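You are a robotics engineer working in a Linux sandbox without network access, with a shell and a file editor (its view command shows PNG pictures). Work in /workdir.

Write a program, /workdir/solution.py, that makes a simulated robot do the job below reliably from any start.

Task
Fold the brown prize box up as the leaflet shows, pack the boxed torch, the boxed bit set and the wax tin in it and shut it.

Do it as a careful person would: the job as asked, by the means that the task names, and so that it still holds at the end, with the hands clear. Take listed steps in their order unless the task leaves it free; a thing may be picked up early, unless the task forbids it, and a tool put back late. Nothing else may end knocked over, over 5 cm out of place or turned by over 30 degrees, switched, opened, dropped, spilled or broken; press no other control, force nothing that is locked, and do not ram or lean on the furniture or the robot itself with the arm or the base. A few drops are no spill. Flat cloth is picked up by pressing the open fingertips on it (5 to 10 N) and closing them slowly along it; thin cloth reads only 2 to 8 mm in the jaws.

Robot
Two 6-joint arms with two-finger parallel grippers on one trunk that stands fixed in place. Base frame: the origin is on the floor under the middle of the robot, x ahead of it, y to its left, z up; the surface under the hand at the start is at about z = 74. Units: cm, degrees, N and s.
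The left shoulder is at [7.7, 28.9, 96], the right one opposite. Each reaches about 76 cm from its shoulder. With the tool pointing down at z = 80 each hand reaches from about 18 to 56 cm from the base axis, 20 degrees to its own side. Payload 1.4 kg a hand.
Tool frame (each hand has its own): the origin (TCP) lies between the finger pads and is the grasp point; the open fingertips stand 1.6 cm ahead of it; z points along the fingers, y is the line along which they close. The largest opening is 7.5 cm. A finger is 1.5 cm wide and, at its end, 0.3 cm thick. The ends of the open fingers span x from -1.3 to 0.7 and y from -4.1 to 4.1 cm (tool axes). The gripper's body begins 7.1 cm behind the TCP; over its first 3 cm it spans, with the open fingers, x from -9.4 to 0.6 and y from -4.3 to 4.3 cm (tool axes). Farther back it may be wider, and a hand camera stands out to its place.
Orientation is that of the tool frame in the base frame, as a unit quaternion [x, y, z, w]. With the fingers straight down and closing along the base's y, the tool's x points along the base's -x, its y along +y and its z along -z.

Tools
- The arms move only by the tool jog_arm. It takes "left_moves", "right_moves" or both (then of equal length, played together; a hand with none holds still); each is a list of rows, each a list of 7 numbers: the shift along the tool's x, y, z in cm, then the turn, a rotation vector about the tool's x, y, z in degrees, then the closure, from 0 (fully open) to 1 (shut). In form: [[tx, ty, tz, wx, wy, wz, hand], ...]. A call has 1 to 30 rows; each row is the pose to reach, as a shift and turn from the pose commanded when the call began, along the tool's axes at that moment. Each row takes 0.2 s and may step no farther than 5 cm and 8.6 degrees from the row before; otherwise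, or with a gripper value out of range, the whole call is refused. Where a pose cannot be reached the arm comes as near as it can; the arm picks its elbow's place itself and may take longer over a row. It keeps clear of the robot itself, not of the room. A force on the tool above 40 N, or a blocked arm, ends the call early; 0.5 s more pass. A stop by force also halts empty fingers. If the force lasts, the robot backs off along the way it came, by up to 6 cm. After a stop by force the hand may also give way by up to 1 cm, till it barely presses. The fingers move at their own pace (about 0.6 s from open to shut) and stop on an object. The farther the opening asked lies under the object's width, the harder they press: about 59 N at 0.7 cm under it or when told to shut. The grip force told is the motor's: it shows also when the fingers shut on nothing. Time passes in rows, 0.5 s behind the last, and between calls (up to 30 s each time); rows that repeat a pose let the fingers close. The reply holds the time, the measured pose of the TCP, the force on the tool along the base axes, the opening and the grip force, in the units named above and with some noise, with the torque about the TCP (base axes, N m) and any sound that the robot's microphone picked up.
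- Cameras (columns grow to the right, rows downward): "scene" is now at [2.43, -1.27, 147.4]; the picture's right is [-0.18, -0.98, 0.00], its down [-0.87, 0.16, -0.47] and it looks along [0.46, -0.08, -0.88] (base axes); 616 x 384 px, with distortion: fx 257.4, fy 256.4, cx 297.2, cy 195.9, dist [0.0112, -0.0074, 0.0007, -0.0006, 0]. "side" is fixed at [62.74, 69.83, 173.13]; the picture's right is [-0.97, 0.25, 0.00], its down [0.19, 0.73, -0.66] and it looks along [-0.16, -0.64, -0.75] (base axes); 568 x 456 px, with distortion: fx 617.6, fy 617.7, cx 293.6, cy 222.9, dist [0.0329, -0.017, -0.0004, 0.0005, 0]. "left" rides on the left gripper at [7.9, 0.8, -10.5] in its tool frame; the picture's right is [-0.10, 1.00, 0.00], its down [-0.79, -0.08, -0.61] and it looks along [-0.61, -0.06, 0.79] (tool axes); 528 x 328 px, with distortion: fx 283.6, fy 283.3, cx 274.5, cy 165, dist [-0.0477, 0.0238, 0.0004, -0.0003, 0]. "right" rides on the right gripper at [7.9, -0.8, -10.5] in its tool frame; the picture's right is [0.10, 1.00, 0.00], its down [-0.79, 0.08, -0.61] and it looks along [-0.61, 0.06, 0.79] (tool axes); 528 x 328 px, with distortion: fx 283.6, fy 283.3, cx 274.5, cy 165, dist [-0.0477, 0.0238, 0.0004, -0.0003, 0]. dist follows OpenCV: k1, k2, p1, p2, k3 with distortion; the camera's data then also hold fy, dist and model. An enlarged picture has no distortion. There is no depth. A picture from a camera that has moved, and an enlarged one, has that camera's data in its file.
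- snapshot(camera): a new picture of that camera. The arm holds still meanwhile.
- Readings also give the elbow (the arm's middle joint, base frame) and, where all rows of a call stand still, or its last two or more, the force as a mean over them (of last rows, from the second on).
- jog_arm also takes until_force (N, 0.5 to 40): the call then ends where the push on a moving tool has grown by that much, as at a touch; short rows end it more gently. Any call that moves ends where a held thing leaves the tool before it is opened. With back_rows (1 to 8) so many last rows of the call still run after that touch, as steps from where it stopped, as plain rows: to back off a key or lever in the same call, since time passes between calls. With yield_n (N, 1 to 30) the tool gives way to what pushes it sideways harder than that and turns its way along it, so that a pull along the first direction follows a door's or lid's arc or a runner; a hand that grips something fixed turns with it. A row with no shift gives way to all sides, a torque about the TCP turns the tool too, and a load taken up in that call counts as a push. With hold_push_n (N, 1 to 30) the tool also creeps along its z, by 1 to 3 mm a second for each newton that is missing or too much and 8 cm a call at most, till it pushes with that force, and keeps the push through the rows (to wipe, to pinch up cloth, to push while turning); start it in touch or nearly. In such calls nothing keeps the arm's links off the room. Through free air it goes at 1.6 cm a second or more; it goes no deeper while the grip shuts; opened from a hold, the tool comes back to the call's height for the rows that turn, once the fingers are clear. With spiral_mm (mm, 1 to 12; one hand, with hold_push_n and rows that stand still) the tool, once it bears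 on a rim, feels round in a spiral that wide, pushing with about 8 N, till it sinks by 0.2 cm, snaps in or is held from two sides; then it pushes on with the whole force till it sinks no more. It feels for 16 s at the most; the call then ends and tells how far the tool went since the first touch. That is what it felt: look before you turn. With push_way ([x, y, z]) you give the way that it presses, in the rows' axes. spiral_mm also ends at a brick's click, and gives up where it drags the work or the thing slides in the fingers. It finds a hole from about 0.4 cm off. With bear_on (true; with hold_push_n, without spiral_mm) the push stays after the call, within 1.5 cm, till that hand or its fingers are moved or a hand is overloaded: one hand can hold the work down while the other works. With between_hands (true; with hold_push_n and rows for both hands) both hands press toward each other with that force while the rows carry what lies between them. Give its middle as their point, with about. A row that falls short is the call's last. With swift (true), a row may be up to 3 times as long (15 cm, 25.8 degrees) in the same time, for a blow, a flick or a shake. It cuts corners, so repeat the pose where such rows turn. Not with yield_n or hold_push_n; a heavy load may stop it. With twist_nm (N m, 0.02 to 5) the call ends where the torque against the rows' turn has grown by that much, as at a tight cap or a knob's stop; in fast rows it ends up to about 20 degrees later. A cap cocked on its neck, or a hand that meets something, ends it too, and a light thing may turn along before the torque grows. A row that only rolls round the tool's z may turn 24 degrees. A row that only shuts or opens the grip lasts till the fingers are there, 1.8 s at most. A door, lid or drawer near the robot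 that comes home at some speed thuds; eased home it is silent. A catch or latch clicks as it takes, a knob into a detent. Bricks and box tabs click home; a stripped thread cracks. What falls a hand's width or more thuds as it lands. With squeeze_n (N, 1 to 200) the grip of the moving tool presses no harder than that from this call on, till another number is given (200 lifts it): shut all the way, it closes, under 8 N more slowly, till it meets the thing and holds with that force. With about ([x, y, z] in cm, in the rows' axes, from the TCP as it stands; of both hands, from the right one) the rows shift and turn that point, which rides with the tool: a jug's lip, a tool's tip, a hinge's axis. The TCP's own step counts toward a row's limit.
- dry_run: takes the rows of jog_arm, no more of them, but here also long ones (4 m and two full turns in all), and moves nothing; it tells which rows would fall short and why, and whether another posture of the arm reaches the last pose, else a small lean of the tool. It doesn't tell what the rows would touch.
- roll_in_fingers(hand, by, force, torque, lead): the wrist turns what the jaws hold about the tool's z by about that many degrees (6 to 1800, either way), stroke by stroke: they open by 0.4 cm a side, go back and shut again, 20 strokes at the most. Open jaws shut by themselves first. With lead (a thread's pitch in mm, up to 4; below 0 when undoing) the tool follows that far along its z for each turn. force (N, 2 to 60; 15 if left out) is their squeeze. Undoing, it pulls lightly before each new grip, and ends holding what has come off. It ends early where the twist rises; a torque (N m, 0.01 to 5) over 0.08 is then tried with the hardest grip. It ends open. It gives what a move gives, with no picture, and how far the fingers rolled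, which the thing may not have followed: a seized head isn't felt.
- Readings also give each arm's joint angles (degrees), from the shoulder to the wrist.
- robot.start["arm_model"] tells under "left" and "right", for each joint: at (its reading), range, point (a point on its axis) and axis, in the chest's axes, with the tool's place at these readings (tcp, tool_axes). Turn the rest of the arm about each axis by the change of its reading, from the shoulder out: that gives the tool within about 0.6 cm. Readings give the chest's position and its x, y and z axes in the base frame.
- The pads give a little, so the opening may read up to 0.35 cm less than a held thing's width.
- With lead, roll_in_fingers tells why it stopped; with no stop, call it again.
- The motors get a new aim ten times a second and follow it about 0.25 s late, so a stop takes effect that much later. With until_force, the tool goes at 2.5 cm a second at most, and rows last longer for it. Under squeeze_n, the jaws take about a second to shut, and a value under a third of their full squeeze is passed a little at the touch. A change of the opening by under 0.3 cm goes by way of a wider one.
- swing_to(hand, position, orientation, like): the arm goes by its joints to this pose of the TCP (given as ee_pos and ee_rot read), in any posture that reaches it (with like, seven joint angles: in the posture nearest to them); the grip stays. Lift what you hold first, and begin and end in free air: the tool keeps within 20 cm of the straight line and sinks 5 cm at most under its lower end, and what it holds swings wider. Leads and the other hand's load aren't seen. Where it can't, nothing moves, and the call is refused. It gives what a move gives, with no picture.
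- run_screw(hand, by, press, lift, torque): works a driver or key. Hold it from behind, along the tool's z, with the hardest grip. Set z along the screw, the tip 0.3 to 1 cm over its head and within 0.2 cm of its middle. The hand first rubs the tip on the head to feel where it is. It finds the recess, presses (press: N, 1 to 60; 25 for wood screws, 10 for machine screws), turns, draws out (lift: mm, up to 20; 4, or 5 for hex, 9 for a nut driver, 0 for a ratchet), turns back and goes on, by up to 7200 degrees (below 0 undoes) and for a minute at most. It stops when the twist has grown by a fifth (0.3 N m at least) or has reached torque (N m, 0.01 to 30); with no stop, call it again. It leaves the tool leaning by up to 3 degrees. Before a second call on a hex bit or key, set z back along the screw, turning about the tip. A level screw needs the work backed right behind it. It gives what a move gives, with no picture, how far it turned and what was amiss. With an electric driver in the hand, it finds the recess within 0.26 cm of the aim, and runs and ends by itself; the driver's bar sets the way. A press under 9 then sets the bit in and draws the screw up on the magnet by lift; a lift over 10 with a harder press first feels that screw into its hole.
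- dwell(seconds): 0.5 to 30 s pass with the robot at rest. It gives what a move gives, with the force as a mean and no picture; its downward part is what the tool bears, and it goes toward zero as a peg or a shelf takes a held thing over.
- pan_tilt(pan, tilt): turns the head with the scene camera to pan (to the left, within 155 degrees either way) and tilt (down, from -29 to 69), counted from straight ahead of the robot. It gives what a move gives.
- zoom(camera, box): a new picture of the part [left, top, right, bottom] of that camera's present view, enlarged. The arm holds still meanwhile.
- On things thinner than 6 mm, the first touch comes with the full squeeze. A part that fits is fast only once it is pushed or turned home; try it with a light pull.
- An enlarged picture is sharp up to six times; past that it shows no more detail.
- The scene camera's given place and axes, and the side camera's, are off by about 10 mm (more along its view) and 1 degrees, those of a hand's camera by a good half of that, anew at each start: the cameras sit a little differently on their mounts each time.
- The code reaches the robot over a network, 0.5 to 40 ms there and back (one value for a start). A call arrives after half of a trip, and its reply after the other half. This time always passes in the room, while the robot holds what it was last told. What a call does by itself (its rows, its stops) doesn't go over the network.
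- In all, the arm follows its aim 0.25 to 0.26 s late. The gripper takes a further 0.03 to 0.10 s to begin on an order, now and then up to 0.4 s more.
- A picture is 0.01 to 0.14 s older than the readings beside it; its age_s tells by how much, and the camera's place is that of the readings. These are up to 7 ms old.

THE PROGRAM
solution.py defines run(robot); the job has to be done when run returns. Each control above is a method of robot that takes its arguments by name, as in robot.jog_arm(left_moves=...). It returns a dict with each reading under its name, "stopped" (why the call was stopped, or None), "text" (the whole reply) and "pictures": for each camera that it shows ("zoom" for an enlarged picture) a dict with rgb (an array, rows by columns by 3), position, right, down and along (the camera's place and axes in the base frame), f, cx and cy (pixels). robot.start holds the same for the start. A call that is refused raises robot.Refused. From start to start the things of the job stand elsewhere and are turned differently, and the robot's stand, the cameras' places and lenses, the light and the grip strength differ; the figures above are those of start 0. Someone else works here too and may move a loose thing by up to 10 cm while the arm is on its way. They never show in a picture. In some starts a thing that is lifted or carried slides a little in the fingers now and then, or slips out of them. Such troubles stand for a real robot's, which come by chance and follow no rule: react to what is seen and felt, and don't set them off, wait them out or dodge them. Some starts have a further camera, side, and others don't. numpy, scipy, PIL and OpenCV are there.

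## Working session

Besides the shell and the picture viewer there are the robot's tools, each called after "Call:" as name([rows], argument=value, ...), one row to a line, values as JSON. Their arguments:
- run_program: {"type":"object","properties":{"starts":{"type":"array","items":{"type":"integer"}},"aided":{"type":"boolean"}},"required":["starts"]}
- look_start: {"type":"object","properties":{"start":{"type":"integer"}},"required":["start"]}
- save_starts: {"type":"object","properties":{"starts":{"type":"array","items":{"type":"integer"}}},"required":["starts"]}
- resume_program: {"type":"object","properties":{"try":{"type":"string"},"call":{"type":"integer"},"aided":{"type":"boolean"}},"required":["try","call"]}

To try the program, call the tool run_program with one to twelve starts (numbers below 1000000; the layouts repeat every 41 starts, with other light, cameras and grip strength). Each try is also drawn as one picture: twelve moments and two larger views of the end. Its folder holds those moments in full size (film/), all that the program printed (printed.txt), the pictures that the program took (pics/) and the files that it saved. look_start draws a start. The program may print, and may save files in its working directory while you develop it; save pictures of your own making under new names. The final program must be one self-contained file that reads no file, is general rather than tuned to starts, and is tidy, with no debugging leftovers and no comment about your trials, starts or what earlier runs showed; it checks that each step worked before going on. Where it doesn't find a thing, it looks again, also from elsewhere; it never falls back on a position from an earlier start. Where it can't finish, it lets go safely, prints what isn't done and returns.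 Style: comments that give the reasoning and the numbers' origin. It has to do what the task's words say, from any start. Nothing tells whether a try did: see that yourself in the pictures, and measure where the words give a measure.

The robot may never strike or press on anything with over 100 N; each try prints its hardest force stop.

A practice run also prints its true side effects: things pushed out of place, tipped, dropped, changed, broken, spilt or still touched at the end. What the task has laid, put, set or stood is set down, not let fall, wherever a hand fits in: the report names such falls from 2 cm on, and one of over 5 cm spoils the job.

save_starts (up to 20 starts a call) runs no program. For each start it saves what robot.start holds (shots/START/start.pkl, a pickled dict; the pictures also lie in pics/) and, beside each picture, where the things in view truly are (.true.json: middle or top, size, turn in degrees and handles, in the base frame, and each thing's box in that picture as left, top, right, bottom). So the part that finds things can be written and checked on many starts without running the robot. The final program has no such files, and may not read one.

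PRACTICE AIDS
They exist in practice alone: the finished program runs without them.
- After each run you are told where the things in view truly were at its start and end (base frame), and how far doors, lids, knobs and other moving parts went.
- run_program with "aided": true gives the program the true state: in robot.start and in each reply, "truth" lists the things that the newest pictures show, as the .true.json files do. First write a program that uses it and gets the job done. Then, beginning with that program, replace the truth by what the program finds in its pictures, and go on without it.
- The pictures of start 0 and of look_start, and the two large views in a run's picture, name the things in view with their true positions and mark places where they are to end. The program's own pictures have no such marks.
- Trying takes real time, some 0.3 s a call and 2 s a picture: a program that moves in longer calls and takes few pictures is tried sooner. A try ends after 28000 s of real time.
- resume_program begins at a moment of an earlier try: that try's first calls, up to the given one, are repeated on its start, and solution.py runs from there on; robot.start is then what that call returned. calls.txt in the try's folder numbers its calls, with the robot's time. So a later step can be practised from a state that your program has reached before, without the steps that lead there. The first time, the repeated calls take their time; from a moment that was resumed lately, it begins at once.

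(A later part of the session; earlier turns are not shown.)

```bash
cd /workdir && cat src/40_rig.py src/60_plan.py
```

```text
# ------------------------------------------------------------------ moving

# Balls (x, y, z, radius) about the fingertips that cover a hand, measured on pictures:
# first both fingers, then camera, stalk, motor, plug and the plate that carries the fingers.
FINGER = [(0, -0.4, 0.4), (0, -1.5, 0.55), (-1.3, -1.5, 0.55), (0, -3, 0.6), (-1.4, -3, 0.6), (-2.8, -3, 0.6),
          (-0.3, -5, 0.9), (-2.5, -5, 0.8), (-4.8, -5, 0.7), (-0.6, -7.3, 1.3), (-4, -7.3, 1.2), (-8.3, -7.4, 1.2)]
FINGER_BALLS = 2 * len(FINGER)
HAND_BALLS = np.array(
    [(x, side * (radius - 0.25), z, radius) for side in (-1, 1) for x, z, radius in FINGER]
    + [(7.9, 0, -12.4, 2.1), (4.5, 0, -13, 1.0), (1.5, 0, -13.5, 1.0), (-4.4, 0, -12.5, 3.2), (-4.4, 0, -16, 3.2),
       (-8.3, 0, -12.3, 2.2)] + [(x, y, -9.5, 1.7) for x in (-0.6, -4.4, -8.2) for y in (-3.1, 0, 3.1)])
ARM_GAP = 2.0       # the robot, reckoning without the calibration, refuses to bring its arms nearer
ROW_LIMIT = V(4.9, 8.5)         # just under the shift and the turn that a row may make


def arm_balls(arm, q, opening, errors=None):
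    """Balls that cover hand, wrist and forearm."""
    errors = arm.errors if errors is None else errors
    joints, axis, tcp = arm.links(q + errors[:6])
    hand = HAND_BALLS[:, :3].copy()
    hand[:FINGER_BALLS, 1] += np.sign(hand[:FINGER_BALLS, 1]) * opening / 2
    centres = [(tcp @ TIP) @ hand, [joints[3], joints[3] + 4.5 * axis, joints[3] + 7 * axis],
               np.linspace(joints[2], joints[1], 7)]
    return np.c_[arm.stand(errors) @ np.vstack(centres), np.r_[HAND_BALLS[:, 3], 3.4, 3.4, 4.8, [3.8] * 7]]


def stop(pose, opening=None, force=(0, 0, 0), at=None):
    """A place on a path: fingertip pose, opening, and the force to exert at the point `at`."""
    arm = np.zeros(3) if at is None else at - pose.p
    return pose, opening, np.r_[force, np.cross(arm, force)]


def jog_row(start, pose, opening):
    step = start.inv() @ pose
    return np.r_[step.p, to_rotvec(step.R), np.clip(1 - opening / FULL_OPENING, 0, 1)].tolist()


def in_step(paths):
    """The hands' paths row by row, the shorter one drawn out so that they end together."""
    count = max(len(path) for path in paths.values())
    return [{hand: path[k * len(path) // count] for hand, path in paths.items()} for k in range(count)]


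class Rig:
    """The robot, moved and seen in true coordinates."""

    def __init__(self, robot):
        self.robot = robot
        self.arms = {hand: Arm(hand, robot.start) for hand in HANDS}
        self.lenses = {name: View(picture, camera_pose(picture)) for name, picture in robot.start["pictures"].items()}
        self.head_fix = Pose()          # from the head camera's given pose to its true one
        self.clicked = False

    def take(self, reply):
        """Note a reply's readings, and whether the tabs were heard to click."""
        for arm in self.arms.values():
            arm.read(reply)
        self.clicked |= bool(re.search(r"heard: .*click", reply["text"]))
        return reply

    def in_small_steps(self, rows, limit=ROW_LIMIT):
        """Rows of {hand: (pose, opening)}, with more put in wherever they lie too far apart."""
        steps = [{hand: (self.arms[hand].commanded, None) for hand in rows[0]}]
        for row in rows:
            last = steps[-1]
            parts = int(np.max([last[hand][0].gap(row[hand][0]) / limit for hand in row])) + 1
            steps += [{hand: (last[hand][0].toward(pose, share), opening) for hand, (pose, opening) in row.items()}
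                      for share in np.arange(1, parts + 1) / parts]
        return steps[1:]

    def play(self, paths, carrying=False, **options):
        """Run joint paths {hand: [(joints, opening, push), ...]} together, a row each. Returns why
        the robot stopped or fell short, or None."""
        if min(joint_margin(q) for path in paths.values() for q, *_ in path) < 1.0:
            raise Trouble("a pose is out of reach")
        rows = [{hand: (self.arms[hand].lead(q, push), opening) for hand, (q, opening, push) in aims.items()}
                for aims in in_step(paths)]
        # Card that only passes between the fingers, or the jolt with which a meant push begins,
        # is no reason to give a stroke up.
        harmless = [] if carrying else ["left the tool"] * 4
        harmless += ["passed its limit"] * any(push.any() for path in paths.values() for *_, push in path)
        while rows:
            rows, moves = self.in_small_steps(rows), {}
            for hand in rows[0]:
                arm, (poses, openings) = self.arms[hand], zip(*(row[hand] for row in rows[:30]))
                # The robot makes a change under 0.3 cm by way of a wider opening, which would let the card go.
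                if abs(V(*openings) - arm.asked_opening).max() < 0.32:
                    openings = [arm.asked_opening] * len(poses)
                moves[hand + "_moves"] = [jog_row(arm.commanded, *row) for row in zip(poses, openings)]
                arm.commanded, arm.asked_opening = poses[-1], openings[-1]
            try:
                reply = self.take(self.robot.jog_arm(**moves, **options))
                why = reply["stopped"] or ("out of reach" if "out of reach" in reply["text"] else None)
            except self.robot.Refused as refusal:
                why = str(refusal)
            if not why:
                rows = rows[30:]
            elif excuse := next((words for words in harmless if words in why), None):
                harmless.remove(excuse)
                still = {hand: (arm.commanded, arm.asked_opening) for hand, arm in self.arms.items()}
                rows = [{**still, **row} for row in rows[int(re.search(r"\d+", why + " 1")[0]) - 1:] or rows[-1:]]
                for arm in self.arms.values():          # a stop ends the push of both hands
                    arm.commanded, arm.lost = arm.read_pose, True
                    if arm.asked_opening and abs(arm.opening - arm.asked_opening) < 0.3:
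                        arm.asked_opening = arm.opening
                for hand in HANDS:
                    self.realign(hand)
                rows[:1] = self.in_small_steps(rows[:1], V(0.5, 2))         # taken up with a jolt, it would slip
            else:
                self.start_afresh()
                return why
        return None

    def dry_run(self, rows):
        """The hands that the robot would not let follow these rows of {hand: joints}."""
        moves = {}
        for hand in rows[0]:
            arm = self.arms[hand]
            moves[hand + "_moves"] = [jog_row(arm.commanded, arm.nominal_pose(row[hand]), 4) for row in rows]
        text = self.robot.dry_run(**moves)["text"]
        return [hand for hand in HANDS if hand + " hand would fall short" in text]

    def line(self, hand, stops, speed=10):
        """A joint path along straight lines through fingertip poses, at `speed` cm/s.
        Bare poses will do as stops."""
        arm = self.arms[hand]
        here, opening, push, path = arm.target, arm.asked_opening, arm.push, []
        for place in stops:
            there, wanted, load = stop(place) if isinstance(place, Pose) else place
            wanted = opening if wanted is None else wanted
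            distance, angle = here.gap(there)
            distance = max(distance, abs(wanted - opening) / 2)
            rows = int(max(distance / min(0.2 * speed, 3), angle / min(6, 1.5 * speed),
                           abs(load - push)[:3].max() / 3.6)) + 1
            for share in np.arange(1, rows + 1) / rows:
                path.append((arm.joints_for(here.toward(there, share)), opening + share * (wanted - opening),
                             push + share * (load - push)))
            here, opening, push = there, wanted, load
        return path

    def through(self, hand, postures, opening):
        """A path through these joint angles on which all joints turn evenly, easing in and out."""
        arm, path = self.arms[hand], []
        for start, end in zip([arm.aim] + postures, postures):
            poses = [arm.nominal_pose(q) for q in np.linspace(start, end, 5)]
            distance, angle = np.max([a.gap(b) for a, b in zip(poses, poses[1:])], 0) * 4
            rows = int(max(distance / 4.2, angle / 7.2)) + 1
            for share in np.minimum((np.arange(rows + 1) + 0.4) / rows, 1):
                path.append((start + share * (end - start), opening, np.zeros(6)))
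        return path

    def run(self, paths, **options):
        why = self.play(paths, **options)
        if why:
            raise Trouble("a move was stopped (%s)" % why)

    def go(self, hand, *stops, speed=10, **options):
        self.run({hand: self.line(hand, stops, speed)}, **options)

    def above_aim(self, hand):
        """How far the fingertips are held up above their aim."""
        return self.arms[hand].tip.p[2] - self.arms[hand].target.p[2]

    def withdraw(self, hand, height, opening):
        """Stop pressing, wherever the hand has got to, and lift it; a stretched arm also draws it in."""
        arm = self.arms[hand]
        arm.aim = in_range(arm.q)
        self.play({hand: [(arm.aim, opening, share * arm.push) for share in (0.7, 0.4, 0.1, 0, 0)]}, squeeze_n=200)
        clear = arm.tip.shifted(V(0, 0, height))
        if arm.margin(arm.joints_for(clear)) < 2:
            clear = clear.shifted(0.4 * height * unit((arm.foot - clear.p) * V(1, 1, 0)))
        self.play({hand: [(in_range(q), *rest) for q, *rest in self.line(hand, [clear], 6)]})

    def realign(self, hand):
        """A stop shifts the pose that the robot counts rows from by an untold amount.
        A move to a pose given outright makes it known again."""
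        arm = self.arms[hand]
        if arm.lost:
            with suppress(self.robot.Refused):
                reply = self.robot.swing_to(hand=hand, position=arm.commanded.p.tolist(),
                                            orientation=Rotation.from_matrix(arm.commanded.R).as_quat().tolist())
                arm.lost = False
                if self.take(reply)["stopped"]:
                    arm.resync()

    def start_afresh(self):
        """After a stop, go on from where the hands now are."""
        for hand, arm in self.arms.items():
            arm.resync()
            self.realign(hand)

    def wait(self, seconds):
        if self.take(self.robot.dwell(seconds=seconds))["stopped"]:
            self.start_afresh()

    def settle(self, *hands, tolerance=0.1):
        """Trim the command until the hands, in free air, are where they should be."""
        for _ in range(3):
            off = [self.arms[hand] for hand in hands
                   if self.arms[hand].tip.gap(self.arms[hand].target)[0] > tolerance]
            if not off:
                return
            for arm in off:
                miss = arm.aim - arm.link_angles
                overshot = (miss * arm.heading < 0) & (abs(miss) > 0.12)
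                arm.heading = np.where(overshot, np.sign(miss), arm.heading)
                arm.trim = np.clip(arm.trim + np.where(overshot, 0, miss), -1, 1)
            self.play({arm.name: [(arm.aim, arm.asked_opening, arm.push)] for arm in off})

    def hand_view(self, hand):
        arm = self.arms[hand]
        picture = self.robot.snapshot(camera=hand)["pictures"][hand]
        return View(picture, arm.true_camera(arm.link_angles, arm.errors))

    def head_view(self, points=None, margin=3):
        """The head camera's whole picture, or the part with these points and a margin, enlarged."""
        if points is None:
            picture = self.robot.snapshot(camera="scene")["pictures"]["scene"]
            self.lenses["scene"] = View(picture, camera_pose(picture))
        else:
            lens = self.lenses["scene"]
            pose, size = self.head_fix @ lens.pose, V(*lens.rgb.shape[1::-1])
            uv = lens.project(points, pose)
            extent = np.ptp(uv, axis=0) + 2 * margin * lens.focal / (pose.inv() @ points)[:, 2].mean()
            half = size / 2 * np.clip((extent / size).max(), 1 / 6, 1)
            centre = np.clip((uv.min(0) + uv.max(0)) / 2, half, size - half)
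            picture = self.robot.zoom(camera="scene", box=np.r_[centre - half, centre + half].tolist())["pictures"]["zoom"]
        return View(picture, self.head_fix @ camera_pose(picture))


# ------------------------------------------------------------------ choosing how to reach

HOLD_FORCE = V(0, 0, -16)         # a crease resists with 3 to 5 N; this pins the box against that
TABLE_FRICTION = 0.7              # of card on the table top
SINK = 0.35             # a pressing hand aims this much too low, so that it has landed before it pushes
# Places for a pinning finger that keep it clear of the raised walls.
FLOOR_SPOTS = np.array([(x, y, CARD) for x in (-4.5, 0, 4.5) for y in (-4, 3)])


def finger_edges(opening):
    """Points on the outer edges of both fingers, about the fingertips."""
    back = np.arange(0, 7.7, 0.1)
    thick = opening / 2 + np.interp(back, (0, 3, 7.7), (0.15, 0.75, 2.4))
    return np.vstack([np.c_[x, side * thick, -back] for x in (0.55 + 0 * back, -0.55 - back) for side in (-1, 1)])


def lifted(pose):
    """A pose raised so that the lower corner of the fingertips comes where their middle was."""
    return pose.shifted(V(0, 0, 0.55 * abs(pose.R[2, 0])))


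def up(place, height):
    return stop(place[0].shifted(V(0, 0, height)), place[1])


def landing(place):
    """Stops that bring the fingers down on a place softly."""
    return [up(place, height) for height in (1.4, 0.7, 0.3, 0, 0)]


def apart(a, b):
    """The least distance between two sets of balls."""
    return (cdist(a[:, :3], b[:, :3]) - a[:, 3:] - b[:, 3]).min()


def cart_gap(arm, q, opening):
    """How far a posture is from being refused for nearing the robot's cart (fitted to dry runs).
    The robot judges this without the calibration."""
    x, _, z, radius = arm_balls(arm, q, opening, 0 * arm.errors).T
    return (np.hypot(np.maximum(x - 15.4, 0), np.maximum(z - 83.6, 0)) - radius).min() - 2


def elbow_room(gap):
    """The score for arms that come this near each other."""
    return np.where(gap > ARM_GAP, (gap - ARM_GAP) / 3, -np.inf)


class NoRoom(Trouble):
    """The arms can't do a step where the box now lies."""


class Stroke:
    """One way for a hand to do something: its stops, the box's state at each, and a rating.
    The other hand is at work beside it for the first `shared` stops."""

    def __init__(self, hand, stops, cards, cost=0.0, detail=None, shared=None):
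        self.hand, self.stops, self.cards, self.cost, self.detail = hand, stops, cards, cost, detail
        self.shared = shared or len(stops)
        self.score, self.balls, self.joints, self.touched = 1 - cost, None, [], ()

    def add_cost(self, extra):
        self.cost, self.score = self.cost + extra, self.score - extra


def allowed(strokes, touched):
    """Let the fingers touch these things in these strokes."""
    for stroke in strokes:
        stroke.touched = touched
    return strokes


class Planner(Rig):
    """Chooses strokes that the arms can do, and ways to them."""

    def __init__(self, robot):
        super().__init__(robot)
        self.items, self._card = [], None
        self.leaflet, self.table_edge, self.wall, self.clutter = None, None, None, None
        self.chance = np.random.default_rng(0)
        self.variety = 0.0          # chance costs make a further try at a step differ from the last
        self.demand = 0             # rather than do with a lower score than this, the box is moved

    @property
    def card(self):
        """The state that the box is taken to be in. What is packed goes along with it."""
        return self._card

    @card.setter
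    def card(self, card):
        for item in self.items:
            if item.packed:
                item.pose = card.pose @ self._card.pose.inv() @ item.pose
        self._card = card

    def along_table(self, points):
        """How far to the left these points lie, measured along the table's front edge."""
        return (self.table_edge.inv() @ points)[..., 1]

    def inside_edge(self, points):
        """How far behind that edge they lie."""
        return (self.table_edge.inv() @ points)[..., 0]

    def room_gap(self, balls):
        """The least distance of these balls to the robot's mounting plate, to the leaflet, which leans
        back by about 25 degrees, to the right-hand limit, and to low things left of the items."""
        (x, _, z), local = balls[:, :3].T, self.leaflet.inv() @ balls[:, :3]
        y = self.along_table(balls[:, :3])
        plate = np.hypot(np.maximum(x - 11.5, 0), np.maximum(z - 97, 0))
        leaflet = np.maximum(0.4 * local[:, 2] - local[:, 0], local[:, 1])
        clutter = np.maximum(self.clutter - y, z - TABLE - 4)
        return (np.min([plate, leaflet, y - self.wall, clutter], 0) - balls[:, 3]).min()

    def vary(self, strokes):
        for stroke, extra in zip(strokes, self.chance.uniform(0, self.variety, len(strokes))):
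            stroke.add_cost(extra)

    def gaps(self, balls, card, touched=()):
        """From each ball to the nearest panel or item, other than those named."""
        gaps = card.distance(balls[:, :3], [name for name in PANELS if name not in touched])
        for item in self.items:
            if item.name not in touched:
                gaps = np.minimum(gaps, item.distance(balls[:, :3]))
        return gaps - balls[:, 3]

    def rate(self, stroke):
        """Score a stroke: 1 less its cost if it has room everywhere. Only the fingers may come
        near the things that it names as touched."""
        arm, count = self.arms[stroke.hand], len(stroke.stops)
        stroke.score, joints, score, swept = -np.inf, [], 1.0, []
        for pose, _, push in stroke.stops:
            q = arm.joints_for(pose)
            score = min(score, (min(arm.margin(q), arm.margin(q + arm.strain(q, push))) - 2) / 6)
            if score < 0:
                return
            joints.append(q)
        wrist, widest = np.array(joints)[:, 3:], max(place[1] for place in stroke.stops)
        for k in np.unique(np.r_[1, stroke.shared - 1, np.linspace(0, count - 1, 7).astype(int),
                                 wrist.argmin(0), wrist.argmax(0)]):
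            q, card, (_, opening, push) = joints[k], stroke.cards[k], stroke.stops[k]
            balls, strained = arm_balls(arm, q, opening), q + arm.strain(q, push)
            body = balls[FINGER_BALLS:]
            score = min(score, self.gaps(balls, card, stroke.touched).min() / 0.6, self.gaps(body, card).min() / 1.2,
                        (body[:, 2] - body[:, 3] - TABLE - 2).min() / 1.2, self.room_gap(balls) / 1.5,
                        cart_gap(arm, strained, widest) / 0.5)
            if score < 0:
                return
            if k < stroke.shared:
                swept.append(balls)
                stroke.joints.append(strained)
        stroke.score, stroke.balls = score - stroke.cost, np.unique(np.vstack(swept), axis=0)

    def attitudes(self, hand, place):
        """Hand axes worth trying at a place, each with a small cost for leaning."""
        arm = self.arms[hand]
        bearing = atan2(*(arm.foot - place)[1::-1])
        leans = [(0, 0), *product((18, 36, 50), (-80, -40, 0, 40, 80))]
        for (lean, toward), facing in product(leans, range(-100, 101, 25)):
            R = RZ(bearing) @ tool(facing, lean, toward)
            if arm.margin(arm.joints_for(Pose(place, R))) > 4:
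                yield R, lean / 300

    def holds(self, hand, cards, spots, force=HOLD_FORCE):
        """Ways to press shut fingers on one of these spots while the box goes through these states."""
        strokes = []
        for spot in spots:
            places = [card.pose @ spot - V(0, 0, SINK) for card in cards]
            if self.inside_edge(V(*places)).min() < 1.5:
                continue
            drag = TABLE_FRICTION * unit(places[-1] - places[0])
            for R, cost in self.attitudes(hand, places[0] + V(0, 0, 6)):
                stops = [stop(lifted(Pose(place, R)), 0, force - force[2] * drag * (k > 0))
                         for k, place in enumerate(places)]
                strokes.append(Stroke(hand, [up(stops[0], 6), *stops, up(stops[-1], 6)],
                                      [cards[0], *cards, cards[0]], cost))
        touched = [name for name in PANELS if cards[0].distance(cards[0].pose @ spots, [name]).min() < 0.6]
        return allowed(strokes, touched)

    def refused(self, *strokes):
        """Those of these strokes, done one after the other, that the robot's own collision check would stop."""
        aims, rows = {stroke.hand: self.arms[stroke.hand].aim for stroke in strokes}, []
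        for stroke in strokes:
            for q in [*np.linspace(aims[stroke.hand], stroke.joints[0], 4)[1:-1], *stroke.joints[:13]]:
                aims[stroke.hand] = q
                rows.append(dict(aims))
        stopped = self.dry_run(rows)
        return [stroke for stroke in strokes if stroke.hand in stopped]

    def best_alone(self, strokes):
        """The stroke with the best score. Rating only lowers a score, so few need to be rated."""
        self.vary(strokes)
        while strokes and (stroke := max(strokes, key=lambda stroke: stroke.score)).score > self.demand:
            if stroke.balls is None:
                self.rate(stroke)
            elif self.refused(stroke):
                stroke.score = -np.inf
            else:
                self.noted((stroke.score, stroke))
                return stroke
        raise NoRoom("no hand can get there")

    def best_pair(self, strokes, holds):
        """The stroke and hold with the best score that have room beside each other."""
        self.vary(strokes + holds)
        standing = np.array([arm_balls(arm := self.arms[hold.hand], arm.joints_for(hold.stops[1][0]), 0) for hold in holds])
        hands = np.array([hold.hand for hold in holds])
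        room = np.full((len(strokes), len(holds)), np.inf)
        while room.size:
            scores = np.minimum(np.add.outer(*([way.score for way in ways] for ways in (strokes, holds))) - 1, room)
            row, column = np.unravel_index(scores.argmax(), scores.shape)
            stroke, hold = strokes[row], holds[column]
            if scores.max() <= self.demand:
                break
            if stroke.balls is None:
                self.rate(stroke)
            elif room[row, column] == np.inf:
                mates = standing[hands != stroke.hand, FINGER_BALLS - 3:]
                gaps = cdist(mates[..., :3].reshape(-1, 3), stroke.balls[:, :3]) - stroke.balls[:, 3]
                room[row] = -np.inf
                room[row, hands != stroke.hand] = elbow_room((gaps.min(1).reshape(mates.shape[:2]) - mates[..., 3]).min(1))
            elif hold.balls is None:
                self.rate(hold)
            elif (exact := elbow_room(apart(stroke.balls, hold.balls))) < scores.max():
                room[row, column] = exact
            elif refused := self.refused(hold, stroke):
                refused[0].score = -np.inf
            else:
                self.noted((scores.max(), stroke, hold))
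                return stroke, hold
        raise NoRoom("the hands have no room to work together")

    def pin(self, *holds):
        self.run({hold.hand: self.line(hold.hand, [*landing(hold.stops[1]), hold.stops[1]], 8) for hold in holds})

    def unpin(self, *holds):
        self.run({hold.hand: self.line(hold.hand, [up(hold.stops[-2], 0), hold.stops[-1]]) for hold in holds})

    def route(self, hand, place, mate_joints):
        """A path through free air to a stop, round whatever is in the way."""
        arm = self.arms[hand]
        opening = max(place[1], arm.asked_opening)
        mate = arm_balls(self.arms[other(hand)], mate_joints, FULL_OPENING)

        def room(q):
            balls = arm_balls(arm, q, opening)
            return min(self.gaps(balls, self.card).min(), (balls[:, 2] - balls[:, 3]).min() - TABLE - 4,
                       self.room_gap(balls), cart_gap(arm, q, opening) + 1, apart(balls, mate) - ARM_GAP + 1,
                       joint_margin(q))

        start, end = arm.aim, arm.joints_for(place[0])
        needed = min(2.0, room(start) - 0.3, room(end) - 0.3)
        chance, vias = np.random.default_rng(0), []
        for attempt in range(300):
            path = self.through(hand, vias + [end], place[1])
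            if all(room(q) > needed - attempt / 150 for q, *_ in path):
                return path
            shares = sorted(chance.uniform(0, 1, 1 + attempt % 2))
            pull = chance.uniform(0.1, min(1, 0.3 + attempt / 20), 6)
            vias = [(1 - pull) * (start + share * (end - start)) + pull * arm.parked for share in shares]
        raise Trouble("there is no free way for the %s hand" % hand)

    def travel(self, places):
        """Bring hands to their stops, together if they keep clear of each other that way."""
        joints, paths = {hand: arm.q for hand, arm in self.arms.items()}, {}
        for hand, place in places.items():
            paths[hand] = self.route(hand, place, joints[other(hand)])
            joints[hand] = paths[hand][-1][0]
        if len(paths) == 2 and all(apart(*(arm_balls(self.arms[hand], *aims[hand][:2]) for hand in HANDS)) > ARM_GAP + 1
                                   for aims in in_step(paths)):
            return self.run(paths)
        for hand, path in paths.items():
            self.run({hand: path})

    def rest(self, *hands):
        """Park these hands. If they are stopped on the way, they go on from where they have got to."""
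        for _ in range(4):
            for arm in map(self.arms.get, hands):
                arm.trim = np.zeros(6)
                arm.lost |= abs(arm.q - arm.aim).max() > 2.5        # more than friction accounts for
                self.realign(arm.name)
            away = {hand: stop(arm.tip_at(arm.parked), arm.asked_opening) for hand, arm in self.arms.items()
                    if hand in hands and abs(arm.aim - arm.parked).max() > 3}
            if not away:
                return
            with suppress(Trouble):
                self.travel(away)
        raise Trouble("the hands could not be taken away")
```

```bash
cd /workdir && cat src/80_pack.py; grep -n "def " src/70_fold.py; sed -n '/def drag/,$p' src/70_fold.py
```

```text
# ------------------------------------------------------------------ packing

# Places on the floor to try for the middle of an item.
ZONE_GRID = np.array([(x, y, 1.0) for x in np.linspace(-5.6, 5.6, 17) for y in np.linspace(-5, 3.6, 14)])
CARRY = 5.8             # clears the walls, which are 4.4 cm high
AMPLE_GAP, LEAST_GAP = 1.0, 0.45        # between items, which are set down to within about 0.4 cm


def item_grip(item, turn, tilt, rock):
    """The fingertips' pose in an item's frame: astride its middle, 0.6 cm above its underside."""
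    R = RZ(turn) @ RX(rock) @ tool(0, tilt)
    x, y, _ = R @ V(0.4, 0, 0.8)          # from the middle of the pads' contact to the tips
    return lifted(Pose((x, y, 0.6 - item.size[2] / 2 + item.size[1] / 2 * abs(sin(rock))), R))


class Packer(Folder):
    """Lays the items side by side on the box's floor."""

    def places_for(self, item, gap):
        """Poses on the box's floor that leave room for the items still outside."""
        others = [thing for thing in self.items if thing is not item]
        inside = [thing.at(self.card.pose.inv() @ thing.pose) for thing in others if thing.packed]
        waiting = [min(thing.radius, thing.size[0] / 2) + 0.2 for thing in others if not thing.packed]
        free = np.min([zone_gap(ZONE_GRID)] + [thing.distance(ZONE_GRID) - gap for thing in inside], 0)
        places = []
        for spot, yaw in product(ZONE_GRID[free > item.size[1] / 2], range(0, 360, 15)):
            laid = item.at(Pose((*spot[:2], CARD + item.size[2] / 2), RZ(yaw)))
            if zone_gap(laid.pose @ item.rim).min() < 0 or any(
                    min(thing.distance(laid.pose @ item.rim).min(), laid.distance(thing.pose @ thing.rim).min()) < gap
                    for thing in inside):
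                continue
            spots = [ZONE_GRID[np.minimum(free, laid.distance(ZONE_GRID) - gap) > radius] for radius in waiting]
            if all(map(len, spots)) and (len(spots) < 2 or cdist(*spots).max() > sum(waiting)):
                places.append(self.card.pose @ laid.pose)
        return places

    def nearer_places(self, item):
        """Free poses on the table at which an item that lies far out is easier to take."""
        foot, places = self.arms["left"].foot, []
        reach = min(np.linalg.norm((item.pose.p - foot)[:2]) - 6, 50)
        for x, y, yaw in product(range(28, 56, 3), range(-12, 30, 3), range(0, 360, 20)):
            place = on_table(x, y, yaw).shifted(V(0, 0, item.size[2] / 2))
            room = np.c_[place @ item.rim, np.full(len(item.rim), 3.0)]
            if 30 < np.linalg.norm((place.p - foot)[:2]) < reach and min(
                    self.room_gap(room), self.gaps(room, self.card, [item.name]).min(),
                    self.inside_edge(room[:, :3]).min() - 3) > 0:
                places.append(place)
        return places

    def carry_stroke(self, item, places):
        """The best way to take an item across its width and set it down at one of these poses."""
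        wide, picks = item.size[1] + 2.2, []
        for hand, turn, tilt, rock in product(HANDS, range(0, 360, 30 if item.round else 180),
                                              (0, -15, 15, -30, 30, 37, 44), (0, -12, 12, -24, 24)):
            if item.size[1] * abs(sin(rock)) > item.size[2] - 0.9:      # the higher finger would miss its side
                continue
            down = stop(item.pose @ item_grip(item, turn, tilt, rock), wide)
            picks.append(Stroke(hand, [up(down, CARRY), down], [self.card] * 2, abs(tilt) / 100 + abs(rock) / 40, (turn, tilt)))
        for pick in allowed(picks, [item.name]):
            self.rate(pick)
        picks = sorted((pick for pick in picks if pick.joints), key=lambda pick: -pick.score)
        chance, strokes = np.random.default_rng(0), []
        for pick in islice(cycle(picks[:24]), 1200 if places else 0):
            place, rock = places[chance.integers(len(places))], chance.choice((0, 0, -10, 10))
            first = stop(item.pose @ item_grip(item, *pick.detail, 0), 0)
            last = stop(place @ item_grip(item, *pick.detail, rock), item.size[1] + 0.8)
            # The hand turns the way round that its roll joint allows.
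            change = np.subtract(*(self.arms[pick.hand].joints_for(end[0]) for end in (last, first)))
            turn = change[0] - change[5] + wrap(place.yaw - item.pose.yaw - change[0] + change[5])
            # The way goes toward the robot first, so that the item clears the leaflet's end.
            way = [up(stop(Pose(first[0].p + V(2 - share, share, 1) * share * (last[0].p - first[0].p),
                                RZ(share * turn) @ first[0].R), item.size[1]), CARRY) for share in (0.25, 0.5, 0.75)]
            strokes.append(Stroke(pick.hand, [*pick.stops, *way, up(last, CARRY), last], [self.card] * 7,
                                  pick.cost + abs(rock) / 40))
        return self.best_alone(allowed(strokes, [item.name, "floor"]))

    def pack_stroke(self, item):
        """Lay an item in the box, or do what is needed before that can be done."""
        for gap in AMPLE_GAP, LEAST_GAP:
            with suppress(NoRoom):
                return self.carry(item, places := self.places_for(item, gap))
        if places:              # the slanting grip that reaches far out doesn't fit into the box
            return self.carry(item, self.nearer_places(item))
        for thing in self.items[::-1]:
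            if thing.packed and (places := self.places_for(thing, AMPLE_GAP)):          # it has slipped into the way
                return self.carry(thing, places)
        raise Trouble("there is no room in the box for the " + item.name)

    def carry(self, item, places):
        """Take a last look at an item from just above it, grip it and set it down at one of these poses."""
        stroke = self.carry_stroke(item, places)
        hand, arm = stroke.hand, self.arms[stroke.hand]
        above, down, *way, over, last = stroke.stops
        self.approach({hand: above})
        seen = search_item(self.hand_view(hand), item, self.card, item.pose.p)
        if self.wary and not (seen and item.distance(seen @ item.rim).max() < 1.2):
            raise Moved("the %s has been moved" % item.name)
        down = down[0].shifted(np.clip((seen or item.pose).p - item.pose.p, -0.8, 0.8))
        self.go(hand, down, down, speed=8)
        self.go(hand, *[stop(down, 0)] * 4, squeeze_n=30)
        self.note_grip(item, seen, arm)
        if arm.opening < 1.5:
            raise Trouble("the fingers missed the " + item.name)
        try:
            self.go(hand, *[place[0] for place in (above, *way, over)], speed=14, carrying=True)
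        except Trouble:
            if arm.opening > 1.5:           # it is still held, so it is put back rather than let fall
                self.go(hand, above[0], down)
            raise
        self.peek(cam=hand)
        self.go(hand, last[0].shifted(V(0, 0, -0.2)), speed=6)
        arm.asked_opening = arm.opening
        self.go(hand, last, last, last, over, squeeze_n=200)
47:    def __init__(self, crease, along, facing, tilt):
51:    def pose(self, inner, rock, width):
55:    def hooking(self, outer, rock, width, force=(0, 0, 0), twist=0):
60:    def standing(self, rock, width, load=19, asked=None, share=0.0):
66:    def clamping(self, rock, radius, opening=0.0, press=0.0):
71:def sprung_back(held):
76:def ways_astride(crease, places, tilts):
82:def free_edge(card, first, last):
89:def touching(card, name, spot, R, force=0.0, gap=0.0):
99:def cornering(card, name, way, force=0.0, slack=0.0, press=2.0, rock=None, width=None):
110:def roll_strokes(card, chain, steps, overlaps, places=(0, -3, 3)):
136:def front_strokes(card):
156:    def begin_pinned(self, strokes, spots=FLOOR_SPOTS, force=HOLD_FORCE):
166:    def lift_stroke(self, name, lifts):
208:    def clamp_stroke(self, name, most):
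237:    def crease_strokes(self):
272:    def crease_stroke(self):
282:        def carried_to(place):
305:    def ear_turns(self, name, most):
323:    def flap_pushes(self, name, most):
336:    def turn_stroke(self, name, most):
348:    def raise_stroke(self):
358:    def front_stroke(self):
395:    def roll_over(self, stroke):
412:    def lock_tabs(self, hand, pinch, press):
438:    def lid_lift(self):
458:    def back_stroke(self):
472:    def pushes(self, hand, name, spot, cards, forces):
483:    def together(self, right, left, speed=3):
486:    def shut_stroke(self):
493:    def tuck_wings(self):
530:    def tuck_flap(self):
566:    def drag(self, goal):
577:    def slide(self, goal):
    def drag(self, goal):
        """Slide the blank to a new pose under a fingertip of each hand."""
        cards = [Card(self.card.pose.toward(goal, share), self.card.angles) for share in (0, 0.1, 0.5, 1)]
        left, right = self.best_pair(self.holds("left", cards, FLOOR_SPOTS[1::2], V(0, 0, -7)),
                                     self.holds("right", cards, V((0, -19, CARD), (4, -15, CARD)), V(0, 0, -7)))
        self.approach({hold.hand: hold.stops[0] for hold in (left, right)})
        self.pin(left, right)
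        self.run({hold.hand: self.line(hold.hand, hold.stops[2:-1], 6) for hold in (left, right)})
        self.card = cards[-1]
        self.unpin(left, right)

    def slide(self, goal):
        """Once the sides stand fast, one hand can take the box by a side and slide it to a new pose."""
        cards = [Card(self.card.pose.toward(goal, share), self.card.angles) for share in (0, 0, 0.5, 1, 1)]
        strokes = []
        for side in "near side", "far side":
            for hand, way, cost in ways_astride(self.card.crease[side], (0, -3, 3), range(-30, 31, 15)):
                grip = self.card.pose.inv() @ way.clamping(0, 2.9)[0]
                stops = [up(stop(card.pose @ grip, 2), height) for card, height in zip(cards, (4.5, 0, 0, 0, 4.5))]
                strokes += allowed([Stroke(hand, stops, cards, cost)], [side])
        stroke = self.best_alone(strokes)
        hand, (above, first, middle, last, away) = stroke.hand, stroke.stops
        self.approach({hand: above})
        self.go(hand, first, stop(first[0], 0), first[0], middle[0], last[0], last[0], last, last, away, speed=7)
        self.card = cards[-1]
```

```bash
cd /workdir && cat src/30_vision.py src/35_track.py
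```

```text
# ------------------------------------------------------------------ the blank
# The flat blank's outline and slots in the box frame; the cameras are calibrated on them.

HALF_OUTLINE = [
    (3.0, 16.21), (3.3, 16.51), (6.3, 16.51), (6.62, 16.21), (8.06, 16.21), (8.46, 11.76), (8.8, 11.76),
    (8.8, 7.67), (9.02, 7.33), (9.02, 12.52), (11.52, 12.52), (12.51, 10.52), (12.51, 7.33), (12.7, 7.33),
    (12.7, -7.33), (12.51, -7.33), (12.51, -10.22), (11.5, -12.18), (9.02, -12.18), (9.02, -7.33),
    (8.66, -7.66), (8.66, -11.76), (8.26, -11.76), (8.26, -12.38), (9.33, -12.82), (10.13, -13.62),
    (10.83, -14.73), (11.46, -16.05), (11.46, -24.1), (8.26, -25.33), (8.26, -26.12), (7.68, -26.12),
    (6.5, -29.28)]
OUTLINE = np.array(whole(*HALF_OUTLINE))
SLOTS = [np.array([(a, 6.68), (b, 6.68), (b, 7.13), (a, 7.13)]) for a, b in ((2.95, 6.68), (-6.68, -2.95))]


def edge_points(polygons, height):
    """Points every half centimetre along clockwise outlines, with their outward normals."""
    points, normals = [], []
    for polygon in polygons:
        for a, b in zip(polygon, np.roll(polygon, -1, 0)):
            length, along = np.linalg.norm(b - a), unit(b - a)
            if length > 1:
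                for s in np.linspace(0.3, length - 0.3, max(2, int(2 * length))):
                    points.append([*(a + s * along), height])
                    normals.append([-along[1], along[0], 0])
    return np.array(points), np.array(normals)


def blank_edges():
    """The flat blank's edges, less the slits beside the ears, which are too narrow to show."""
    points, normals = edge_points([OUTLINE] + SLOTS, CARD)
    slit = (abs(abs(points[:, 0]) - 8.85) < 0.25) & (abs(normals[:, 0]) > 0.99)
    return points[~slit], normals[~slit]


BLANK_POINTS, BLANK_NORMALS = blank_edges()


# ------------------------------------------------------------------ pictures

def camera_pose(picture):
    u, _, vt = np.linalg.svd(np.c_[picture["right"], picture["down"], picture["along"]])
    return Pose(picture["position"], u @ vt)


def sample(image, uv):
    uv = np.clip(uv, -5000, 5000).astype(np.float32)
    flat = uv.reshape(len(uv), -1, 2)
    values = cv2.remap(image, flat[..., 0], flat[..., 1], cv2.INTER_LINEAR, borderMode=cv2.BORDER_REPLICATE)
    return values.reshape(uv.shape[:-1] + image.shape[2:])


class View:
    """A picture with its lens and the best known pose of its camera."""

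    def __init__(self, picture, pose):
        self.rgb, self.pose = picture["rgb"], pose
        self.focal = V(picture["f"], picture.get("fy", picture["f"]))
        self.centre = V(picture["cx"], picture["cy"]) - 0.5      # given from the first pixel's corner
        self.dist = V(*picture.get("dist", [0] * 5))
        self.smooth = cv2.GaussianBlur(self.rgb.astype(np.float32), (0, 0), 0.7)
        # The table and walls are grey, which tells the camera's colour cast. Red less blue
        # is then near zero on table, shadows and the black hands alike, and high on card.
        pixels = cv2.blur(self.smooth, (5, 5))[::3, ::3].reshape(-1, 3)
        pixels = pixels[(pixels.min(1) > 45) & (pixels.max(1) < 250)]
        ratio = pixels[:, 0] / pixels[:, 2]
        ratio = ratio[(ratio > 0.55) & (ratio < 1.8)]
        self.cast = np.percentile(ratio, 25) if len(ratio) > 50 else 1.2
        self.brown = self.smooth[..., 0] - np.float32(self.cast) * self.smooth[..., 2]
        dark = (cv2.blur(self.rgb, (5, 5)).max(2) < 32).astype(np.uint8)
        self.hidden = cv2.dilate(cv2.morphologyEx(dark, cv2.MORPH_OPEN, np.ones((7, 7))), np.ones((11, 11)))

    def card_evidence(self):
        """1 where the picture is brown and -1 where it is grey; 0 where it is dark or of another colour."""
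        red, green, blue = np.moveaxis(self.smooth, -1, 0)
        share = self.brown / (red + 5)
        vivid = (green < 0.5 * red / np.sqrt(self.cast)) | (share < -0.5) | (green > 1.4 * red / np.sqrt(self.cast))
        return (np.clip((share - 0.27) / 0.12, -1, 1) * np.clip((red - 15) / 30, 0, 1) * ~vivid).astype(np.float32)

    def project(self, points, pose=None):
        d = (pose or self.pose).inv() @ points
        x, y = np.moveaxis(d[..., :2] / np.maximum(d[..., 2:], 1e-3), -1, 0)
        k1, k2, p1, p2, k3 = self.dist
        r = np.minimum(x * x + y * y, 2.5)          # the lens formula folds back far outside the picture
        gain = 1 + r * (k1 + r * (k2 + r * k3))
        bent = np.stack([x * gain + 2 * p1 * x * y + p2 * (r + 2 * x * x),
                         y * gain + 2 * p2 * x * y + p1 * (r + 2 * y * y)], -1)
        return self.centre + self.focal * bent

    def ground(self, uv, height):
        """Where the rays through these pixels meet the level `height`."""
        flat = ((np.array(uv, float) - self.centre) / self.focal).reshape(-1, 1, 2)
        flat = cv2.undistortPoints(flat, np.eye(3), self.dist)[:, 0]
        rays = np.c_[flat, np.ones(len(flat))] @ self.pose.R.T
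        return self.pose.p + rays * (height - self.pose.p[2]) / rays[:, 2:]

    def scale(self, place):
        """Pixels per centimetre at a place."""
        return self.focal[0] / max((self.pose.inv() @ place)[2], 8)

    def holds(self, uv, border=4):
        return ((uv > border) & (uv < V(*self.rgb.shape[1::-1]) - 1 - border)).all(-1)

    def card_edges(self, points, normals, reach, pose=None):
        """Search up to `reach` pixels across each expected edge for the place where card ends.
        Returns the pixels, the search directions and which of them were found."""
        uv = self.project(points, pose)
        along = self.project(points + 0.05 * np.cross(normals, V(0, 0, 1)), pose) - uv
        across = unit(np.c_[along[:, 1], -along[:, 0]])
        across *= np.sign(((self.project(points + 0.05 * normals, pose) - uv) * across).sum(1))[:, None]
        steps = np.arange(-reach - 3, reach + 3.01, 0.5)
        profile = sample(self.brown, uv[:, None] + steps[:, None] * across[:, None])
        drop = profile[:, 4:-8] - profile[:, 8:-4]
        inside, outside = profile[:, 1:-11], profile[:, 11:-1]
        score = np.where((inside > 10) & (outside < 0.45 * inside), drop / (np.abs(inside) + 10), 0)
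        i, last = np.arange(len(uv)), score.shape[1] - 2
        j = np.clip(score.argmax(1), 1, last)
        found = score[i, j] > 0.15
        for _ in range(3):          # climb to the steepest point of the edge
            j = np.clip(j - 1 + np.argmax([drop[i, j - 1], drop[i, j], drop[i, j + 1]], 0), 1, last)
        a, b, c = drop[i, j - 1], drop[i, j], drop[i, j + 1]
        offset = steps[6 + j] + 0.5 * np.clip(0.5 * (a - c) / np.minimum(a - 2 * b + c, -1e-6), -1, 1)
        uv = uv + (offset[:, None] - 0.1) * across          # blur widens bright things by 0.1 pixel
        return uv, across, found & self.holds(uv) & (sample(self.hidden, uv) == 0)

    def locate(self, blank, spread, reaches):
        """Find the camera's pose from the flat blank. Returns the pose and the matched edges
        as (points, pixels, directions)."""
        points, normals = blank @ BLANK_POINTS, BLANK_NORMALS @ blank.R.T
        scale, x = np.repeat(spread, 3), np.zeros(6)
        for reach in reaches:
            uv, across, ok = self.card_edges(points, normals, reach, self.pose.nudged(x * scale))
            edges = points[ok], uv[ok], across[ok]
            noise = max(0.5, reach / 6)
            x, _ = robust_fit(lambda y: self.misfit(edges, self.pose.nudged(y * scale)) / noise, x)
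        pose = self.pose.nudged(x * scale)
        close = abs(self.misfit(edges, pose)) < 1.0
        return pose, tuple(part[close] for part in edges)

    def misfit(self, edges, pose):
        """How many pixels each matched edge is off, with the camera at this pose."""
        points, uv, across = edges
        return ((self.project(points, pose) - uv) * across).sum(1)


# ------------------------------------------------------------------ matching models to pictures

# The edges that are cut across the flutes, where the corrugation shows: panel and corner numbers.
FLUTED = {name: [k for k, step in enumerate(np.diff(panel.flat @ panel.corners, axis=0)) if abs(step[1]) > 1.9]
          for name, panel in PANELS.items() if name.startswith(tuple(SIDES))}
SLABS = {name: np.vstack([panel.corners + V(0, 0, face * CARD / 2) for face in (-1, 1)]) for name, panel in PANELS.items()}


def silhouettes(project, card):
    """Each panel's corners, projected."""
    bodies = [card.frame[name] @ corners for name, corners in SLABS.items()]
    return dict(zip(SLABS, np.split(project(np.vstack(bodies)), np.cumsum([len(body) for body in bodies]))))


def disc(width):
    return cv2.getStructuringElement(cv2.MORPH_ELLIPSE, (int(width) | 1,) * 2)


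def broad_area(mask, width, scale):
    """The area of those parts of a mask that are at least this wide (all in cm)."""
    return cv2.morphologyEx(mask.astype(np.uint8), cv2.MORPH_OPEN, disc(width * scale)).sum() / scale ** 2


def filled(shape, bodies):
    """A mask of the convex hulls of these sets of pixels."""
    mask = np.zeros(shape, np.uint8)
    for uv in bodies:
        cv2.fillConvexPoly(mask, cv2.convexHull(np.round(16 * np.clip(uv, -5000, 5000)).astype(np.int32)), 1, shift=4)
    return mask


def evolve(score, x, spread, rounds=14):
    """Maximise a rough function: draw guesses round x, and draw the next ones like the best of those."""
    chance, shape, count = np.random.default_rng(0), np.diag(np.square(spread)), 12 + 3 * len(x)
    for _ in range(rounds):
        guesses = chance.multivariate_normal(x, shape, count)
        best = guesses[np.argsort([-score(guess) for guess in guesses])[:count // 4]]
        shape, x = 0.35 * shape + 0.5 * (best - x).T @ (best - x) / len(best), best.mean(0)
    return x


class BoxMatch:
    """Tells how well a state of the box explains a picture: its silhouette should cover what is
    brown and nothing grey, and its raised edges should lie where corrugation shows."""

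    def __init__(self, view, place, table_edge):
        self.view, self.scale = view, view.scale(place)
        self.brown = view.card_evidence()
        beyond = view.project(table_edge @ V((0.3, -50, 0), (0.3, 50, 0), (-25, 50, 0), (-25, -50, 0)))
        self.brown[filled(self.brown.shape, [beyond]) > 0] = 0           # the room's floor is as brown as the card
        light = np.log(view.smooth[..., 0] + 25)
        speckle = np.sqrt(np.maximum(cv2.cornerMinEigenVal(light, 5), 0))       # straight edges don't count
        grain = np.median(speckle[::4, ::4])
        self.flutes = np.clip((speckle - 2 * grain) / 0.12, 0, 1) * (cv2.blur(self.brown, (5, 5)) > 0)

    def misfit(self, card):
        """The area of bare table inside this state's silhouette, and of card just outside it.
        Where packed things may show, any colour will do."""
        mask = filled(self.brown.shape, silhouettes(self.view.project, card).values())
        wrong = np.where(mask, -self.brown, self.brown * cv2.dilate(mask, disc(3 * self.scale))) > 0.5
        contents = filled(mask.shape, [self.view.project(card.pose @ V(*product(*zip(*ZONE), (0, 3))))])
        return broad_area(wrong & (contents == 0), 0.7, self.scale)

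    def score(self, card):
        """In square centimetres of picture explained."""
        bodies = silhouettes(self.view.project, card)
        mask, lines = filled(self.brown.shape, bodies.values()), np.zeros(self.brown.shape, np.uint8)
        for name, starts in FLUTED.items():
            middle = np.round(16 * bodies[name].reshape(2, -1, 2).mean(0)).astype(np.int32)
            cv2.polylines(lines, [middle[k:k + 2] for k in starts], False, 1, shift=4)
        return (np.vdot(self.brown, mask) / self.scale + 0.6 * np.vdot(self.flutes, lines)) / self.scale

    def best(self, guesses):
        """The state that fits best, sought from each of these guesses. It is likelier that a crease
        lies between the angles guessed for it than elsewhere; that matters for a flap whose
        silhouette is the same whether it leans to or from the camera."""
        names = list(PANELS)[1:]
        angles = V(*[[guess.angles[name] for name in names] for guess in guesses])
        low, high = angles.min(0), angles.max(0)
        loose = [name for name, span in zip(names, high - low) if span > 3]

        def score(card):
            folds = V(*[card.angles[name] for name in names])
            return self.score(card) - np.minimum(0.2 * abs(folds - np.clip(folds, low, high)), 8).sum()

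        def scan(card, name, angles):
            return max((card.bent({name: angle}) for angle in [card.angles[name], *angles]), key=score)

        def polish(card, free, spread, rounds):
            def state(x):
                return Card(on_table(*x[:3]), {**card.angles, **dict(zip(free, abs(x[3:])))})
            start = V(*card.pose.p[:2], card.pose.yaw, *[card.angles[name] for name in free])
            return state(evolve(lambda x: score(state(x)), start, spread * V(1, 1, 3, *[12] * len(free)), rounds))

        def rough(card):
            card = polish(card, loose, 1.0, 7)
            for name in loose:
                card = scan(card, name, range(0, 101, 6))
            return polish(card, loose, 0.4, 6)

        card = polish(max(map(rough, guesses), key=score), loose, 0.25, 10 + len(loose))
        for name in names:
            card = scan(card, name, [*range(0, 101, 10), *abs(card.angles[name] + V(-6, -3, 3, 6))])
        return polish(card, (), 0.06, 4)


# A map of the table's level that covers all that the arms can reach.
MAP_CELL = 0.5
MAP_X, MAP_Y = np.arange(-5, 95, MAP_CELL), np.arange(-90, 70, MAP_CELL)


def search_box(view, card, turns, reach):
    """How well the box, folded as it is, matches within `reach` of its place (1 at best), and its rough
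    pose there: its silhouette, with a margin of bare table, is slid and turned over a map of what is brown."""
    def onto_map(points):
        rays = points - view.pose.p
        return (points + rays * (TABLE - points[:, 2:]) / rays[:, 2:] - card.pose.p)[:, :2] / MAP_CELL + half

    cells = np.stack([*np.meshgrid(MAP_X, MAP_Y), np.full((len(MAP_Y), len(MAP_X)), TABLE)], -1)
    uv, near = view.project(cells), np.linalg.norm(cells - card.pose.p, axis=2) < reach
    evidence, half, best = sample(view.card_evidence(), uv) * view.holds(uv, 0), 70, (-1, None)
    for turn in turns:
        turned = Card(card.pose @ Pose(R=RZ(turn)), card.angles)
        shape = filled((2 * half + 1,) * 2, silhouettes(onto_map, turned).values())
        margin = cv2.dilate(shape, disc(9)) - shape
        match = cv2.filter2D(evidence, -1, 0.6 * shape / shape.sum() - 0.4 * margin / margin.sum())
        _, score, _, (column, row) = cv2.minMaxLoc(match * near)
        if score > best[0]:
            best = score, on_table(MAP_X[column], MAP_Y[row], turned.pose.yaw)
    return best


def search_item(view, item, card, near):
    """The item's pose, or None: its shape is fitted to each patch of its colour, and of
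    those that fit well the one nearest to the place `near` is taken."""
    hue, vivid, light = np.moveaxis(cv2.cvtColor(view.smooth, cv2.COLOR_RGB2HSV), -1, 0)
    coloured = ((abs(wrap(hue - item.hue)) < 22) & (vivid > 0.35) & (light > 18)).astype(np.uint8)
    patches, _ = cv2.findContours(cv2.morphologyEx(coloured, cv2.MORPH_CLOSE, disc(0.6 * view.scale(near))),
                                  cv2.RETR_EXTERNAL, cv2.CHAIN_APPROX_SIMPLE)
    walls = filled(coloured.shape, [body for name, body in silhouettes(view.project, card).items() if card.angles[name] > 30])
    body = np.vstack([item.rim + V(0, 0, item.size[2] / 2 - down) for down in (0, item.painted)])
    found = []
    for hull in (cv2.convexHull(patch)[:, 0] for patch in patches if cv2.contourArea(patch) > 30):
        centre, sides, yaw = cv2.minAreaRect(view.ground(hull, TABLE + item.size[2])[:, :2].astype(np.float32))
        if not 0.3 < np.prod(sides) / item.size[:2].prod() < 2.5:
            continue
        level = item.size[2] / 2 + CARD * (card.distance(V((*centre, TABLE)), ["floor"])[0] < CARD)
        low = np.maximum(hull.min(0) - np.ptp(hull, axis=0).max(), 0)
        window = tuple(map(slice, low[::-1], (hull.max(0) + np.ptp(hull, axis=0).max())[::-1]))
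        seen = filled(coloured.shape, [hull])[window]
        bare = ((seen | walls[window]) == 0) & (light[window] > 25)     # behind a wall or in the dark it may go on

        def overlap(x):
            shape = filled(seen.shape, [view.project(on_table(*x) @ (body + V(0, 0, level))) - low])
            return np.count_nonzero(shape & seen) / np.count_nonzero(seen | shape & bare)

        x = evolve(overlap, V(*centre, yaw + 90 * (sides[0] < sides[1])), (0.7, 0.7, 12), 10)
        if overlap(x) > 0.6:
            found.append((overlap(x) - np.linalg.norm(x[:2] - near[:2]) / 100, on_table(*x).shifted(V(0, 0, level))))
    return max(found, key=lambda pair: pair[0])[1] if found else None


def steps_across(view, frame, offsets, along):
    """How much brighter the table's level is just beyond each line x = offset of a frame than
    just before it, at these places along the line and in each colour. Thin dark lines don't count."""
    def brightest(reach):
        points = V(*product(offsets, along, [0]))[:, None] + np.outer(reach, V(1, 0, 0))
        return np.log(sample(view.smooth, view.project(frame @ points)).max(1) + 20)
    return (brightest((0.4, 0.8, 1.2)) - brightest((-0.4, -1.0, -1.6))).reshape(len(offsets), len(along), 3)


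def search_leaflet(view, blank):
    """A frame at the left end of the foot of the white leaflet that stands behind the blank; x points into it."""
    offsets, along, best = np.arange(13, 32, 0.4), np.arange(-20, 45), (-1, None)
    for turn in range(-40, 41, 2):
        frame = blank @ Pose((0, -6, 0), RZ(turn))
        scores = np.percentile(steps_across(view, frame, offsets, along[5:36:2]).min(2), 30, axis=1)
        if scores.max() > best[0]:
            best = scores.max(), frame @ Pose((offsets[scores.argmax()], 0, 0))
    step, foot = best
    shows = steps_across(view, foot, (-0.8, 0, 0.8), along).min(2).max(0) > step / 2
    return foot @ Pose((0, along[np.cumsum(shows - 0.5).argmax()] + 1, 0))


def search_table_edge(view, blank, leaflet):
    """A frame on the table's front edge, with x toward the blank: the nearest long line at which the
    blue-grey top begins."""
    offsets, along = np.arange(-5, -35, -0.4), np.arange(-30, 56, 2)
    frames = [on_table(*blank.p[:2], leaflet.yaw + turn) for turn in range(-10, 11)]
    scores = V(*[np.clip(steps_across(view, frame, offsets, along)[..., 2], -0.25, 0.25).mean(1) for frame in frames])
    turn, offset = np.unravel_index((scores * 0.97 ** -offsets).argmax(), scores.shape)
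    return frames[turn] @ Pose((offsets[offset], 0, 0))
```

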